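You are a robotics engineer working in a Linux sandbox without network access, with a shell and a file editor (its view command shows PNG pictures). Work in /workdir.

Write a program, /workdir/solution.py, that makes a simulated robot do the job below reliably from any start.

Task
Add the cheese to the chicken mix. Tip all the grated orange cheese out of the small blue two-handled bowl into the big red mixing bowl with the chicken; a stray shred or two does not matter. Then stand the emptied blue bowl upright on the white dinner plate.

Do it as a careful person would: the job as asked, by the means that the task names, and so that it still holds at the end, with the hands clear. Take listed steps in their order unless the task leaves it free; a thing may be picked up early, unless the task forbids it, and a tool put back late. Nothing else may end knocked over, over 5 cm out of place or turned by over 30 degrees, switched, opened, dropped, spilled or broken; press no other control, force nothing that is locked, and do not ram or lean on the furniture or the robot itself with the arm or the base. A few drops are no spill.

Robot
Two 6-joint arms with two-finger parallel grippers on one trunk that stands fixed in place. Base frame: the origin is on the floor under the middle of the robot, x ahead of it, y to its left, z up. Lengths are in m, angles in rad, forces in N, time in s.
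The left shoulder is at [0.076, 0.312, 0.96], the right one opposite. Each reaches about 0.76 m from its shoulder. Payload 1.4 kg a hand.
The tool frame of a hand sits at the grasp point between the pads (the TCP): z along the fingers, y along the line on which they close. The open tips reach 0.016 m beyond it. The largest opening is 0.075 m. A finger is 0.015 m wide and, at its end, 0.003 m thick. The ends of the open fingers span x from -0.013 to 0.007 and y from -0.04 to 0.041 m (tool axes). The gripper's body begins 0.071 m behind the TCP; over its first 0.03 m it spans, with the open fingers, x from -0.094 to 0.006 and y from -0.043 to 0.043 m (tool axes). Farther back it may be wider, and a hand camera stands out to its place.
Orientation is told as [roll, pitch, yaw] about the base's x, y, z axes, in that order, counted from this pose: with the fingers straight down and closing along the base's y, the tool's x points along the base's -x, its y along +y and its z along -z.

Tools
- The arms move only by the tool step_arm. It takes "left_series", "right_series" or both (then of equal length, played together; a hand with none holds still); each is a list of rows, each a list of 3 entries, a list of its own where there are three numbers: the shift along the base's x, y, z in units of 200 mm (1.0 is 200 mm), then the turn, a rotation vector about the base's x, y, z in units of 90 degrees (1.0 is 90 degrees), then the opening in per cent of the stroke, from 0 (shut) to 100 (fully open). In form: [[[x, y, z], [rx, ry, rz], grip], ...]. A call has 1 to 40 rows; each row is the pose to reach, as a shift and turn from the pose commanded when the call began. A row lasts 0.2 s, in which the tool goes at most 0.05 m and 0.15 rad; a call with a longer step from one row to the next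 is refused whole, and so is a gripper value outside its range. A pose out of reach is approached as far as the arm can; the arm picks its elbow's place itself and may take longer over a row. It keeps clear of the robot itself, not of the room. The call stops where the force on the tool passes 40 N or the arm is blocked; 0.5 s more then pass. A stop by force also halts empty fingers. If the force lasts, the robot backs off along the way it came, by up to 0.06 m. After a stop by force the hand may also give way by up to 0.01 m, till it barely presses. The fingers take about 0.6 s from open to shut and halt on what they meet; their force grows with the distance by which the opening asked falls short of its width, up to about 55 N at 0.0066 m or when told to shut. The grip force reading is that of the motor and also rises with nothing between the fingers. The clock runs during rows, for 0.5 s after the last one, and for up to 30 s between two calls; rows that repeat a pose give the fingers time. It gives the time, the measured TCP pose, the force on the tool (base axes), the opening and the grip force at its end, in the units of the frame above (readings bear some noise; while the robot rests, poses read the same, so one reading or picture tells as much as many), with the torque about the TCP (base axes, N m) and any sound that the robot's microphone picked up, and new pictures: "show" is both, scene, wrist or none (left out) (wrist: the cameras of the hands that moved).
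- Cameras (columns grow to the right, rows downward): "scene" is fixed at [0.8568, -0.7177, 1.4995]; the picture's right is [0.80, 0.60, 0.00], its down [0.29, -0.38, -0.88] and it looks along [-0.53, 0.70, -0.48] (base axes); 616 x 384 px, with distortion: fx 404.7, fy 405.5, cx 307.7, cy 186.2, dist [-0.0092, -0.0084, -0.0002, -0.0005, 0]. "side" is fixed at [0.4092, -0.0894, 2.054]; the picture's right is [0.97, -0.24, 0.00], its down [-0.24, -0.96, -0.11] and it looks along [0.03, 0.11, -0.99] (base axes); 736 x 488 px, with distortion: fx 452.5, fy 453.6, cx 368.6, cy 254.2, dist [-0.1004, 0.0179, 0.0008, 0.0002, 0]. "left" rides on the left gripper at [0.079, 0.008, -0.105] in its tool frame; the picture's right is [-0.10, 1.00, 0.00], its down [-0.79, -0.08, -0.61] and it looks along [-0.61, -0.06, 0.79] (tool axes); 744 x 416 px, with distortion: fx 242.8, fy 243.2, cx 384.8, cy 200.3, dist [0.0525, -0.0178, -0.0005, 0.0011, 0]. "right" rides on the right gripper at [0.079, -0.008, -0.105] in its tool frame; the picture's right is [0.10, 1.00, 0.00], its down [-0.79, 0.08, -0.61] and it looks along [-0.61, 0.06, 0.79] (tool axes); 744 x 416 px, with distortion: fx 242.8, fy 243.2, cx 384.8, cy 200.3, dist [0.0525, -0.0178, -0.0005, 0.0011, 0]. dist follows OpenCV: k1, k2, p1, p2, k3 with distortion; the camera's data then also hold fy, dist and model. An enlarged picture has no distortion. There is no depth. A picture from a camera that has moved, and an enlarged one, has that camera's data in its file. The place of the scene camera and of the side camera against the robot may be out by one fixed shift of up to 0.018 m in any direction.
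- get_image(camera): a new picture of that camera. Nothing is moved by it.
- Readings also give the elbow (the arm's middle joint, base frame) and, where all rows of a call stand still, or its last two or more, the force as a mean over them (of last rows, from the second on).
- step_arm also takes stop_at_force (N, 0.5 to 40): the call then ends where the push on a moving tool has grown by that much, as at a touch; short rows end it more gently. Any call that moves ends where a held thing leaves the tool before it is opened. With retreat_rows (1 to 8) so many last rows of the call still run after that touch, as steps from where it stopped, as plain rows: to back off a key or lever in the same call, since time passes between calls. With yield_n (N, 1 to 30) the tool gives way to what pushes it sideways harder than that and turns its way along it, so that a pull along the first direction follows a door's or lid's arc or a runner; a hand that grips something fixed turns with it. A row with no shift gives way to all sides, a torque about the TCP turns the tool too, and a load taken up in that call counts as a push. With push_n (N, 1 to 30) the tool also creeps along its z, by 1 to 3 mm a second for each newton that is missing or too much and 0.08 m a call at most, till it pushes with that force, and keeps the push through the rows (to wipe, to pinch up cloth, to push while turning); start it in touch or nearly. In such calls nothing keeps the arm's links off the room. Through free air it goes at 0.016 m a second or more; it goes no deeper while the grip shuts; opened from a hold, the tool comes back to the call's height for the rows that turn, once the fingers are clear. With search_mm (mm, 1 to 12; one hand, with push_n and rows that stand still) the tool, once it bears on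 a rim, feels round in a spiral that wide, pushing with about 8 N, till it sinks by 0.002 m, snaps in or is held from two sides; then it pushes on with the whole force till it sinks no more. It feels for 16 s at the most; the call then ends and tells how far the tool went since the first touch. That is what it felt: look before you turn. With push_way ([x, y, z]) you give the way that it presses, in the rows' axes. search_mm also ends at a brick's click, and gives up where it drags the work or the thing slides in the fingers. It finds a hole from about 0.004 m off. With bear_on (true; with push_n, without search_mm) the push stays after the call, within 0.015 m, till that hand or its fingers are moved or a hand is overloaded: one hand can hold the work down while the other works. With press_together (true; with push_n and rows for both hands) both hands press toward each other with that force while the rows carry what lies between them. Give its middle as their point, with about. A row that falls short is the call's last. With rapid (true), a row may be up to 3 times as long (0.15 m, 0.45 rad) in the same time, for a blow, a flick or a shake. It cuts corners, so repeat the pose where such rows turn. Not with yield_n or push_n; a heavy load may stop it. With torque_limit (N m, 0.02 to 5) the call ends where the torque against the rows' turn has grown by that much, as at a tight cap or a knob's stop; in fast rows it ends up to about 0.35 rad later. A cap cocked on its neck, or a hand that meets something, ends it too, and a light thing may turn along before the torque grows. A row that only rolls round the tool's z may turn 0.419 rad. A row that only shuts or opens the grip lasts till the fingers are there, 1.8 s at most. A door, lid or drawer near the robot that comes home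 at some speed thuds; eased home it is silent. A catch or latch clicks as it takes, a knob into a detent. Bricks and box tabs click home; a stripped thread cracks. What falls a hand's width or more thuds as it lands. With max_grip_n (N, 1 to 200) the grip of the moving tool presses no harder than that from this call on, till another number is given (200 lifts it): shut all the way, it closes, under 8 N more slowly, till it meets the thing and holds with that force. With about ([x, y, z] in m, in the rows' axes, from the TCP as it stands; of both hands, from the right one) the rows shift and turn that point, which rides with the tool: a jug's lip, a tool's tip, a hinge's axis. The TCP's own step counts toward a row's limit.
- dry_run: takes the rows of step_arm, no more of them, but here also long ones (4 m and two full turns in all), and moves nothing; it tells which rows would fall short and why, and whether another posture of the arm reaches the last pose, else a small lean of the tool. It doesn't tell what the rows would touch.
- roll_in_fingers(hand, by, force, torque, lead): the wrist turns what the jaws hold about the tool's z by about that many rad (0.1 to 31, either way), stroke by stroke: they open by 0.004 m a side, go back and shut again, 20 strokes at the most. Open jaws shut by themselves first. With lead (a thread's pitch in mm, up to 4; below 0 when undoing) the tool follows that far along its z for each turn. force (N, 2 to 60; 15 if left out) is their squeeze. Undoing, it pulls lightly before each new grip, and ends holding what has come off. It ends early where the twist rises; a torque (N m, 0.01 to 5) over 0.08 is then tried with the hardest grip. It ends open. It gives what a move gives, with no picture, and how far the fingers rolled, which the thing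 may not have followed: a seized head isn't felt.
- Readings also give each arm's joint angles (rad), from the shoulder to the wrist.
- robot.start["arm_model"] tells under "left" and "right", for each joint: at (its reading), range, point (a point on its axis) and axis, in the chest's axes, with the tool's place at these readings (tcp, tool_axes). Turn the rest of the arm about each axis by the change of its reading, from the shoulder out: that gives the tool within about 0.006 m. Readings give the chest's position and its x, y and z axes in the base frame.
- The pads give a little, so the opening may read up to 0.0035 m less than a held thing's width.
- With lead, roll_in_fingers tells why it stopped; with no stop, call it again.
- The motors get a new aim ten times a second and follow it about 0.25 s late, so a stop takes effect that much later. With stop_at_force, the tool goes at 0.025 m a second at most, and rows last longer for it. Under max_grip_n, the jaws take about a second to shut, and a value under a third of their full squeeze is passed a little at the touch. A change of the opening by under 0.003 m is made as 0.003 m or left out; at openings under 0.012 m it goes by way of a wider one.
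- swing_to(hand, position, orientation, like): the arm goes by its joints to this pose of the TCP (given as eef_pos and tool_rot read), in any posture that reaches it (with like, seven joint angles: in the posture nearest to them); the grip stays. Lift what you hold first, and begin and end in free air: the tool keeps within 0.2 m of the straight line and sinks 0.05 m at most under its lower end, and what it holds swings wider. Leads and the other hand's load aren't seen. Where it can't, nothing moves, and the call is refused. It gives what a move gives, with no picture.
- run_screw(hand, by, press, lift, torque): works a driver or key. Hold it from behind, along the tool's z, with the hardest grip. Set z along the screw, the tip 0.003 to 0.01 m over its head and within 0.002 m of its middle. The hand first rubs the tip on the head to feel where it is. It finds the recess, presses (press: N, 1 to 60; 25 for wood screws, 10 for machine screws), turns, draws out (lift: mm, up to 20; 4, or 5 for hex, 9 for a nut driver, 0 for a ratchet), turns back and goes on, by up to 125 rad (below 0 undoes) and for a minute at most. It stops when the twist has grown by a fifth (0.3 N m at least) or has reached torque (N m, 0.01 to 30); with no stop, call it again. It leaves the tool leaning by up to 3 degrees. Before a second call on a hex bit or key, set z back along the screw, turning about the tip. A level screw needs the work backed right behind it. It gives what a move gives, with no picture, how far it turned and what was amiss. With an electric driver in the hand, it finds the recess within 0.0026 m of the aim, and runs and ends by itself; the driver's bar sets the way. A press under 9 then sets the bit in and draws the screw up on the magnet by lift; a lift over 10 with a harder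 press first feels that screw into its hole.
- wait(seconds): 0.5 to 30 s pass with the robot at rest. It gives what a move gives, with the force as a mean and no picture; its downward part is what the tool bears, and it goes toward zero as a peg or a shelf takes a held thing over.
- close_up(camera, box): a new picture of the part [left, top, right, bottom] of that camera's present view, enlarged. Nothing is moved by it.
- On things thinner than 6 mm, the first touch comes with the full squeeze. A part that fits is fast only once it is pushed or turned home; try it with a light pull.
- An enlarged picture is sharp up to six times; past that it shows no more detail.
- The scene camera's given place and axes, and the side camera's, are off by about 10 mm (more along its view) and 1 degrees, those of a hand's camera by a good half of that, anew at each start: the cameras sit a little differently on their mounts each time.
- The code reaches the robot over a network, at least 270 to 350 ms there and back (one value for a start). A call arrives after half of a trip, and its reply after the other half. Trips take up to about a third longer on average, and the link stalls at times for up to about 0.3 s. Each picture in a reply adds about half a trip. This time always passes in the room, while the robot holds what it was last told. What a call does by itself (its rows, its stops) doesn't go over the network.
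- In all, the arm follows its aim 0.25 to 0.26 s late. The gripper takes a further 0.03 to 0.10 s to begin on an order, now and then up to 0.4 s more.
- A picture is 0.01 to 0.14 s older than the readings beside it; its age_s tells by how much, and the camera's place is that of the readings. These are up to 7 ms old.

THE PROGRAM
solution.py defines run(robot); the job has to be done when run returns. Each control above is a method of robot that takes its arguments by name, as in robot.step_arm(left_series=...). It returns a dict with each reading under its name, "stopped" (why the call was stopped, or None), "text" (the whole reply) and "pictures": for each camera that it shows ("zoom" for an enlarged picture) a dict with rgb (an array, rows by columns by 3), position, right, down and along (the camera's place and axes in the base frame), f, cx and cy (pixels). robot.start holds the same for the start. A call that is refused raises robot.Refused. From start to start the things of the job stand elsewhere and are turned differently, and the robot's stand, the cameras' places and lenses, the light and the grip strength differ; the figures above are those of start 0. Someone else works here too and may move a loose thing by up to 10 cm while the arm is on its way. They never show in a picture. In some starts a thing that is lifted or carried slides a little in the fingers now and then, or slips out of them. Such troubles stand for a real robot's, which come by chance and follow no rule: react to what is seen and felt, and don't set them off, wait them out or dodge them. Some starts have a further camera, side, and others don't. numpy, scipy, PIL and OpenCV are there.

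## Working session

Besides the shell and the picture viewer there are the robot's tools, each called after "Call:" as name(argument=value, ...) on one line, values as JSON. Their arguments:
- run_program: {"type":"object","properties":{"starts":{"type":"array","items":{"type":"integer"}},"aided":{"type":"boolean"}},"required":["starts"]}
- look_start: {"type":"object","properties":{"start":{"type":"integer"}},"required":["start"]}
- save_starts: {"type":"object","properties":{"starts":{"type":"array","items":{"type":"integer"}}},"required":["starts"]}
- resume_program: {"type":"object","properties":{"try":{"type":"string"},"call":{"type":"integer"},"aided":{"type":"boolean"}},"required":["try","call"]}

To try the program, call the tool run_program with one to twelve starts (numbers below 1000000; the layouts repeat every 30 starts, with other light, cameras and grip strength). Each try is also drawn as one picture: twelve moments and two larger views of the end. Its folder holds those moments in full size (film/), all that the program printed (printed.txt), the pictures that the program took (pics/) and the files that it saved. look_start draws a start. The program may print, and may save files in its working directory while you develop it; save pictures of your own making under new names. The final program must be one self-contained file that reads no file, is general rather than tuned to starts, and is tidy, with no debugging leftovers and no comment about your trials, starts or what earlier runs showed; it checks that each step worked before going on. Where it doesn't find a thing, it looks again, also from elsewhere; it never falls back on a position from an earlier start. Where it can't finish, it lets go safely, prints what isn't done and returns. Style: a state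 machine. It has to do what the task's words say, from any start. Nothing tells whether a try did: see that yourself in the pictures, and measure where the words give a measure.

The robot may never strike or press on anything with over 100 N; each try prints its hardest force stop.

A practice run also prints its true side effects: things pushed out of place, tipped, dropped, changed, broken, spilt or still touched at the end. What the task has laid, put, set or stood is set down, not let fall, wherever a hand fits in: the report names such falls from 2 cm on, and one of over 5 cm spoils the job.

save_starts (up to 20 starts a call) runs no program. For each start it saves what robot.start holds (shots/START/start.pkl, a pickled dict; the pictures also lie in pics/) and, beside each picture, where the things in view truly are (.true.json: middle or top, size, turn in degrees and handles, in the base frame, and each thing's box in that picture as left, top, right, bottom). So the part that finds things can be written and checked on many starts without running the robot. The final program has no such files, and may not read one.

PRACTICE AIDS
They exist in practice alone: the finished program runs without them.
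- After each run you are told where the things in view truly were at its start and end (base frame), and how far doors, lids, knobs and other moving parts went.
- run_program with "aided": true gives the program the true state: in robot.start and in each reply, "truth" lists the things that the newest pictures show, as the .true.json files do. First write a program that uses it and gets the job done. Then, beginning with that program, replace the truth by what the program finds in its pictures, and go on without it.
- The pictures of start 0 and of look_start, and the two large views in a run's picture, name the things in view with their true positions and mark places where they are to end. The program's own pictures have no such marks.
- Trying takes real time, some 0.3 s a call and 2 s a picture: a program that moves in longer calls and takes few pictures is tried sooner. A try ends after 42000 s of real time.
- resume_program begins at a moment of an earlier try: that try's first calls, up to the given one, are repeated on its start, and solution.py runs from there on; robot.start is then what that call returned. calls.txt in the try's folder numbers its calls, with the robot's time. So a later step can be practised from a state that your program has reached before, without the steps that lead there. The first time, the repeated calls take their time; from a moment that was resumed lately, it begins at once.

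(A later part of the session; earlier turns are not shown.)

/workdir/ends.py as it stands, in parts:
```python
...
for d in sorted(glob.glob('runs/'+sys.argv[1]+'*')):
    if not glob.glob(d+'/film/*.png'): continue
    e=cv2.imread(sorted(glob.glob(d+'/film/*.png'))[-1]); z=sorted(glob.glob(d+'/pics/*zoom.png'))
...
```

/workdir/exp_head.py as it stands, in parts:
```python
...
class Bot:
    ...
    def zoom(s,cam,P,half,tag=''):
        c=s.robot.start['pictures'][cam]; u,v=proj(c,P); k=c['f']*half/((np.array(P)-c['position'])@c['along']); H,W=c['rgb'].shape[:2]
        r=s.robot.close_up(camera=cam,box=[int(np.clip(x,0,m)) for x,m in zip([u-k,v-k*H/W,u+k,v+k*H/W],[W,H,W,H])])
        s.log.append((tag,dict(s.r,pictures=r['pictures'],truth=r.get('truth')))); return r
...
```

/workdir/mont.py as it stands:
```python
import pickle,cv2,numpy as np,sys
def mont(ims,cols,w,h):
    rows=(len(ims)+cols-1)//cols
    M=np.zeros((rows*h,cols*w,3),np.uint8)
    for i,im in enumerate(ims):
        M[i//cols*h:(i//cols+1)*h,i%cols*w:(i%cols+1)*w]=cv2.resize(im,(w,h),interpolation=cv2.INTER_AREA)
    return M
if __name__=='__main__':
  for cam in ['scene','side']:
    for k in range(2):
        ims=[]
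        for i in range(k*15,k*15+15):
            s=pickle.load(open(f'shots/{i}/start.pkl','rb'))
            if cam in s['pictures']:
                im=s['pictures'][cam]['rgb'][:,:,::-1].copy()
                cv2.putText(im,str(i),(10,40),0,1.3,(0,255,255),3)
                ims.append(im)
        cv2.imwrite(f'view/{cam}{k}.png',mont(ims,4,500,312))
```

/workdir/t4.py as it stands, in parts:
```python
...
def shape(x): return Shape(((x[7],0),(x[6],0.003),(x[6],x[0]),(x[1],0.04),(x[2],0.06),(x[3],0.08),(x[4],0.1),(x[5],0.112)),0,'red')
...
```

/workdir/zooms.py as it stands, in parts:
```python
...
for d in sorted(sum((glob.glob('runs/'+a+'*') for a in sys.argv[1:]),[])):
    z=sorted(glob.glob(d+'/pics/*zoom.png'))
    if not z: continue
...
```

Call:
run_program(starts=[172,173,174,175,176,177,178,179,180,181,182,183])

```text
start 172: the program ran to its end; ended at 189 s after 78 calls; force stops 0; side effects: none; picture: runs/040_start172/film.png
truly, at the start (base frame, m): cheese bowl middle [0.498, -0.44, 0.946], turned -20.0 degrees; mixing bowl middle [0.585, -0.065, 0.966], turned 0.0 degrees; dinner plate middle [0.505, 0.254, 0.922], turned -5.0 degrees; top worktop unit drawer middle [0.608, 0.32, 0.78], slid to 0.0 (shut 0.0, open 0.475); right pan cupboard door middle [0.409, -0.553, 0.511], turned to 0.0 degrees (shut 0.0, open 108.0); second worktop unit drawer middle [0.608, 0.32, 0.636], slid to 0.0 (shut 0.0, open 0.475); wooden spoon middle [0.687, -0.395, 0.922], turned -89.0 degrees; spoon rest middle [0.687, -0.385, 0.917], turned -89.0 degrees; ramekin middle [0.73, -0.625, 0.939], turned -90.0 degrees
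truly, at the end (base frame, m): cheese bowl middle [0.506, 0.251, 0.952], turned -146.0 degrees; mixing bowl middle [0.585, -0.065, 0.966], turned 0.0 degrees; dinner plate middle [0.505, 0.254, 0.922], turned -5.0 degrees
truly, parts that move: top worktop unit drawer slides from 0 (shut) to 475 (open) mm: 0 at the start, 0 to 0 on the way, 0 at the end; right pan cupboard door turns from 0 (shut) to 108 (open) degrees: 0 at the start, 0 to 0 on the way, 0 at the end; second worktop unit drawer slides from 0 (shut) to 475 (open) mm: 0 at the start, 0 to 0 on the way, 0 at the end

start 173: the program ran to its end; ended at 196 s after 83 calls; force stops 0; side effects: none; picture: runs/040_start173/film.png
truly, at the start (base frame, m): cheese bowl middle [0.522, -0.22, 0.946], turned 100.0 degrees; mixing bowl middle [0.57, 0.02, 0.966], turned -90.0 degrees; dinner plate middle [0.487, 0.35, 0.922], turned 84.0 degrees; spoon rest middle [0.687, -0.285, 0.917], turned -89.0 degrees; wooden spoon middle [0.687, -0.295, 0.922], turned -89.0 degrees; right pan cupboard door middle [0.409, -0.453, 0.511], turned to 0.0 degrees (shut 0.0, open 108.0)
truly, at the end (base frame, m): cheese bowl middle [0.493, 0.345, 0.952], turned -92.0 degrees; mixing bowl middle [0.57, 0.02, 0.966], turned -90.0 degrees; dinner plate middle [0.487, 0.35, 0.922], turned 84.0 degrees
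truly, parts that move: right pan cupboard door turns from 0 (shut) to 108 (open) degrees: 0 at the start, 0 to 0 on the way, 0 at the end; top worktop unit drawer slides from 0 (shut) to 475 (open) mm: 0 at the start, 0 to 0 on the way, 0 at the end; second worktop unit drawer slides from 0 (shut) to 475 (open) mm: 0 at the start, 0 to 0 on the way, 0 at the end

start 174: the program ran to its end; ended at 299 s after 130 calls; force stops 0; side effects: none; picture: runs/040_start174/film.png
truly, at the start (base frame, m): cheese bowl middle [0.504, -0.326, 0.946], turned -151.0 degrees; mixing bowl middle [0.62, -0.03, 0.966], turned -90.0 degrees; dinner plate middle [0.541, 0.333, 0.922], turned -167.0 degrees; top worktop unit drawer middle [0.658, 0.37, 0.78], slid to 0.0 (shut 0.0, open 0.475); second worktop unit drawer middle [0.658, 0.37, 0.636], slid to 0.0 (shut 0.0, open 0.475); spoon rest middle [0.737, -0.335, 0.917], turned -89.0 degrees; wooden spoon middle [0.737, -0.345, 0.922], turned -89.0 degrees
truly, at the end (base frame, m): cheese bowl middle [0.549, 0.333, 0.952], turned 56.0 degrees; mixing bowl middle [0.62, -0.03, 0.966], turned -90.0 degrees; dinner plate middle [0.541, 0.333, 0.922], turned -167.0 degrees
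truly, parts that move: top worktop unit drawer slides from 0 (shut) to 475 (open) mm: 0 at the start, 0 to 0 on the way, 0 at the end; second worktop unit drawer slides from 0 (shut) to 475 (open) mm: 0 at the start, 0 to 0 on the way, 0 at the end

start 175: the program ran to its end; ended at 197 s after 82 calls; force stops 0; side effects: none; picture: runs/040_start175/film.png
truly, at the start (base frame, m): cheese bowl middle [0.538, -0.252, 0.946], turned -156.0 degrees; mixing bowl middle [0.663, 0.046, 0.966], turned -90.0 degrees; dinner plate middle [0.612, 0.355, 0.922], turned -93.0 degrees; top worktop unit drawer middle [0.708, 0.42, 0.78], slid to 0.0 (shut 0.0, open 0.475)
truly, at the end (base frame, m): cheese bowl middle [0.605, 0.356, 0.952], turned 44.0 degrees; mixing bowl middle [0.663, 0.046, 0.966], turned -90.0 degrees; dinner plate middle [0.612, 0.355, 0.922], turned -93.0 degrees
truly, parts that move: top worktop unit drawer slides from 0 (shut) to 475 (open) mm: 0 at the start, 0 to 0 on the way, 0 at the end; second worktop unit drawer slides from 0 (shut) to 475 (open) mm: 0 at the start, 0 to 0 on the way, 0 at the end

start 176: the program ran to its end; ended at 196 s after 83 calls; force stops 0; side effects: none; picture: runs/040_start176/film.png
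truly, at the start (base frame, m): cheese bowl middle [0.475, -0.421, 0.946], turned -174.0 degrees; mixing bowl middle [0.62, -0.08, 0.966], turned -90.0 degrees; dinner plate middle [0.537, 0.256, 0.922], turned -99.0 degrees; top worktop unit drawer middle [0.658, 0.32, 0.78], slid to 0.0 (shut 0.0, open 0.475); right pan cupboard door middle [0.459, -0.553, 0.511], turned to 0.0 degrees (shut 0.0, open 108.0); second worktop unit drawer middle [0.658, 0.32, 0.636], slid to 0.0 (shut 0.0, open 0.475)
truly, at the end (base frame, m): cheese bowl middle [0.532, 0.254, 0.952], turned 35.0 degrees; mixing bowl middle [0.62, -0.08, 0.966], turned -90.0 degrees; dinner plate middle [0.537, 0.256, 0.922], turned -99.0 degrees
truly, parts that move: top worktop unit drawer slides from 0 (shut) to 475 (open) mm: 0 at the start, 0 to 0 on the way, 0 at the end; right pan cupboard door turns from 0 (shut) to 108 (open) degrees: 0 at the start, 0 to 0 on the way, 0 at the end; second worktop unit drawer slides from 0 (shut) to 475 (open) mm: 0 at the start, 0 to 0 on the way, 0 at the end

start 177: the program ran to its end; ended at 374 s after 159 calls; force stops 0; side effects: none; picture: runs/040_start177/film.png
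truly, at the start (base frame, m): cheese bowl middle [0.562, -0.41, 0.946], turned -71.0 degrees; mixing bowl middle [0.62, -0.03, 0.966], turned -90.0 degrees; dinner plate middle [0.532, 0.27, 0.922], turned -3.0 degrees; top worktop unit drawer middle [0.658, 0.37, 0.78], slid to 0.0 (shut 0.0, open 0.475); right pan cupboard door middle [0.459, -0.503, 0.511], turned to 0.0 degrees (shut 0.0, open 108.0)
truly, at the end (base frame, m): cheese bowl middle [0.53, 0.268, 0.952], turned 63.0 degrees; mixing bowl middle [0.62, -0.03, 0.966], turned -90.0 degrees; dinner plate middle [0.532, 0.27, 0.922], turned -3.0 degrees
truly, parts that move: top worktop unit drawer slides from 0 (shut) to 475 (open) mm: 0 at the start, 0 to 0 on the way, 0 at the end; right pan cupboard door turns from 0 (shut) to 108 (open) degrees: 0 at the start, 0 to 0 on the way, 0 at the end; second worktop unit drawer slides from 0 (shut) to 475 (open) mm: 0 at the start, 0 to 0 on the way, 0 at the end
pick: stopped in row 11 (right hand): the held thing left the tool; the commanded pose is now the measured one

start 178: the program ran to its end; ended at 202 s after 80 calls; force stops 0; side effects: none; picture: runs/040_start178/film.png
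truly, at the start (base frame, m): cheese bowl middle [0.484, -0.398, 0.946], turned -99.0 degrees; mixing bowl middle [0.611, -0.042, 0.966], turned 95.0 degrees; dinner plate middle [0.491, 0.291, 0.922], turned 177.0 degrees; right pan cupboard door middle [0.409, -0.553, 0.511], turned to 0.0 degrees (shut 0.0, open 108.0); wooden spoon middle [0.687, -0.395, 0.922], turned -89.0 degrees; spoon rest middle [0.687, -0.385, 0.917], turned -89.0 degrees; ramekin middle [0.73, -0.625, 0.939], turned -90.0 degrees
truly, at the end (base frame, m): cheese bowl middle [0.497, 0.29, 0.952], turned 78.0 degrees; mixing bowl middle [0.611, -0.042, 0.966], turned 95.0 degrees; dinner plate middle [0.491, 0.291, 0.922], turned 178.0 degrees
truly, parts that move: right pan cupboard door turns from 0 (shut) to 108 (open) degrees: 0 at the start, 0 to 0 on the way, 0 at the end; top worktop unit drawer slides from 0 (shut) to 475 (open) mm: 0 at the start, 0 to 0 on the way, 0 at the end; second worktop unit drawer slides from 0 (shut) to 475 (open) mm: 0 at the start, 0 to 0 on the way, 0 at the end

start 179: the program ran to its end; ended at 191 s after 78 calls; force stops 0; side effects: none; picture: runs/040_start179/film.png
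truly, at the start (base frame, m): cheese bowl middle [0.463, -0.492, 0.946], turned -172.0 degrees; mixing bowl middle [0.608, -0.164, 0.966], turned -91.0 degrees; dinner plate middle [0.507, 0.159, 0.922], turned 95.0 degrees; top worktop unit drawer middle [0.608, 0.22, 0.78], slid to 0.0 (shut 0.0, open 0.475); second worktop unit drawer middle [0.608, 0.22, 0.636], slid to 0.0 (shut 0.0, open 0.475); right pan cupboard door middle [0.409, -0.653, 0.511], turned to 0.0 degrees (shut 0.0, open 108.0); wooden spoon middle [0.687, -0.495, 0.922], turned -89.0 degrees; spoon rest middle [0.687, -0.485, 0.917], turned -89.0 degrees
truly, at the end (base frame, m): cheese bowl middle [0.509, 0.158, 0.952], turned 27.0 degrees; mixing bowl middle [0.608, -0.164, 0.966], turned -91.0 degrees; dinner plate middle [0.507, 0.159, 0.922], turned 95.0 degrees
truly, parts that move: top worktop unit drawer slides from 0 (shut) to 475 (open) mm: 0 at the start, 0 to 0 on the way, 0 at the end; second worktop unit drawer slides from 0 (shut) to 475 (open) mm: 0 at the start, 0 to 0 on the way, 0 at the end; right pan cupboard door turns from 0 (shut) to 108 (open) degrees: 0 at the start, 0 to 0 on the way, 0 at the end

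start 180: the program ran to its end; ended at 188 s after 79 calls; force stops 0; side effects: none; picture: runs/040_start180/film.png
truly, at the start (base frame, m): cheese bowl middle [0.476, -0.298, 0.946], turned -141.0 degrees; mixing bowl middle [0.57, 0.02, 0.966], turned -90.0 degrees; dinner plate middle [0.52, 0.32, 0.922], turned -90.0 degrees; top worktop unit drawer middle [0.608, 0.42, 0.78], slid to 0.0 (shut 0.0, open 0.475); spoon rest middle [0.687, -0.285, 0.917], turned -89.0 degrees; wooden spoon middle [0.687, -0.295, 0.922], turned -89.0 degrees; second worktop unit drawer middle [0.608, 0.42, 0.636], slid to 0.0 (shut 0.0, open 0.475); right pan cupboard door middle [0.409, -0.453, 0.511], turned to 0.0 degrees (shut 0.0, open 108.0)
truly, at the end (base frame, m): cheese bowl middle [0.525, 0.306, 0.952], turned 16.0 degrees; mixing bowl middle [0.57, 0.02, 0.966], turned -90.0 degrees; dinner plate middle [0.52, 0.32, 0.922], turned -90.0 degrees
truly, parts that move: top worktop unit drawer slides from 0 (shut) to 475 (open) mm: 0 at the start, 0 to 0 on the way, 0 at the end; second worktop unit drawer slides from 0 (shut) to 475 (open) mm: 0 at the start, 0 to 0 on the way, 0 at the end; right pan cupboard door turns from 0 (shut) to 108 (open) degrees: 0 at the start, 0 to 0 on the way, 0 at the end

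start 181: the program ran to its end; ended at 188 s after 79 calls; force stops 0; side effects: none; picture: runs/040_start181/film.png
truly, at the start (base frame, m): cheese bowl middle [0.502, -0.35, 0.946], turned 67.0 degrees; mixing bowl middle [0.62, -0.08, 0.966], turned -90.0 degrees; dinner plate middle [0.552, 0.291, 0.922], turned 83.0 degrees; top worktop unit drawer middle [0.658, 0.32, 0.78], slid to 0.0 (shut 0.0, open 0.475); right pan cupboard door middle [0.459, -0.553, 0.511], turned to 0.0 degrees (shut 0.0, open 108.0); second worktop unit drawer middle [0.658, 0.32, 0.636], slid to 0.0 (shut 0.0, open 0.475)
truly, at the end (base frame, m): cheese bowl middle [0.55, 0.288, 0.952], turned -114.0 degrees; mixing bowl middle [0.62, -0.08, 0.966], turned -90.0 degrees; dinner plate middle [0.552, 0.291, 0.922], turned 83.0 degrees
truly, parts that move: top worktop unit drawer slides from 0 (shut) to 475 (open) mm: 0 at the start, 0 to 0 on the way, 0 at the end; right pan cupboard door turns from 0 (shut) to 108 (open) degrees: 0 at the start, 0 to 0 on the way, 0 at the end; second worktop unit drawer slides from 0 (shut) to 475 (open) mm: 0 at the start, 0 to 0 on the way, 0 at the end

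start 182: the program ran to its end; ended at 227 s after 92 calls; force stops 0; side effects: none; picture: runs/040_start182/film.png
truly, at the start (base frame, m): cheese bowl middle [0.538, -0.37, 0.946], turned 34.0 degrees; mixing bowl middle [0.67, -0.08, 0.966], turned -90.0 degrees; dinner plate middle [0.586, 0.235, 0.922], turned 177.0 degrees; top worktop unit drawer middle [0.708, 0.32, 0.78], slid to 0.0 (shut 0.0, open 0.475); right pan cupboard door middle [0.509, -0.553, 0.511], turned to 0.0 degrees (shut 0.0, open 108.0)
truly, at the end (base frame, m): cheese bowl middle [0.594, 0.23, 0.952], turned -134.0 degrees; mixing bowl middle [0.67, -0.08, 0.966], turned -90.0 degrees; dinner plate middle [0.586, 0.235, 0.922], turned 177.0 degrees
truly, parts that move: top worktop unit drawer slides from 0 (shut) to 475 (open) mm: 0 at the start, 0 to 0 on the way, 0 at the end; right pan cupboard door turns from 0 (shut) to 108 (open) degrees: 0 at the start, 0 to 0 on the way, 0 at the end; second worktop unit drawer slides from 0 (shut) to 475 (open) mm: 0 at the start, 0 to 0 on the way, 0 at the end

start 183: the program ran to its end; ended at 206 s after 90 calls; force stops 0; side effects: none; picture: runs/040_start183/film.png
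truly, at the start (base frame, m): cheese bowl middle [0.455, -0.303, 0.946], turned 172.0 degrees; mixing bowl middle [0.57, 0.02, 0.966], turned -90.0 degrees; dinner plate middle [0.501, 0.382, 0.922], turned -179.0 degrees; wooden spoon middle [0.687, -0.295, 0.922], turned -89.0 degrees; right pan cupboard door middle [0.409, -0.453, 0.511], turned to 0.0 degrees (shut 0.0, open 108.0); spoon rest middle [0.687, -0.285, 0.917], turned -89.0 degrees; top worktop unit drawer middle [0.608, 0.42, 0.78], slid to 0.0 (shut 0.0, open 0.475)
truly, at the end (base frame, m): cheese bowl middle [0.505, 0.382, 0.952], turned -60.0 degrees; mixing bowl middle [0.57, 0.02, 0.966], turned -90.0 degrees; dinner plate middle [0.501, 0.382, 0.922], turned -179.0 degrees
truly, parts that move: right pan cupboard door turns from 0 (shut) to 108 (open) degrees: 0 at the start, 0 to 0 on the way, 0 at the end; top worktop unit drawer slides from 0 (shut) to 475 (open) mm: 0 at the start, 0 to 0 on the way, 0 at the end; second worktop unit drawer slides from 0 (shut) to 475 (open) mm: 0 at the start, 0 to 0 on the way, 0 at the end
```

```bash
cd /workdir; python - <<'E'
import glob,cv2,numpy as np
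from mont import mont
ds=sorted(glob.glob('runs/040*'))
for k in range(2):
    ims=[]
    for d in ds[6*k:6*k+6]:
        e=cv2.imread(sorted(glob.glob(d+'/film/*.png'))[-1]); z=sorted(glob.glob(d+'/pics/*zoom.png'))
        e=cv2.resize(e,(680,425),interpolation=cv2.INTER_AREA); zi=np.zeros((425,300,3),np.uint8)
        a=cv2.imread(z[-1]); s=min(300/a.shape[1],425/a.shape[0]); a=cv2.resize(a,None,fx=s,fy=s,interpolation=cv2.INTER_AREA)[:425,:300]; zi[:a.shape[0],:a.shape[1]]=a
        im=np.hstack([e,zi]); cv2.putText(im,d[14:]+' z%d'%len(z),(8,28),0,0.9,(0,255,255),2); ims.append(im)
    cv2.imwrite(f'view/ends{k}.png',mont(ims,2,980,425))
E
cat runs/040*/printed.txt
```

```text
pick: stopped in row 11 (right hand): the held thing left the tool; the commanded pose is now the measured one
```

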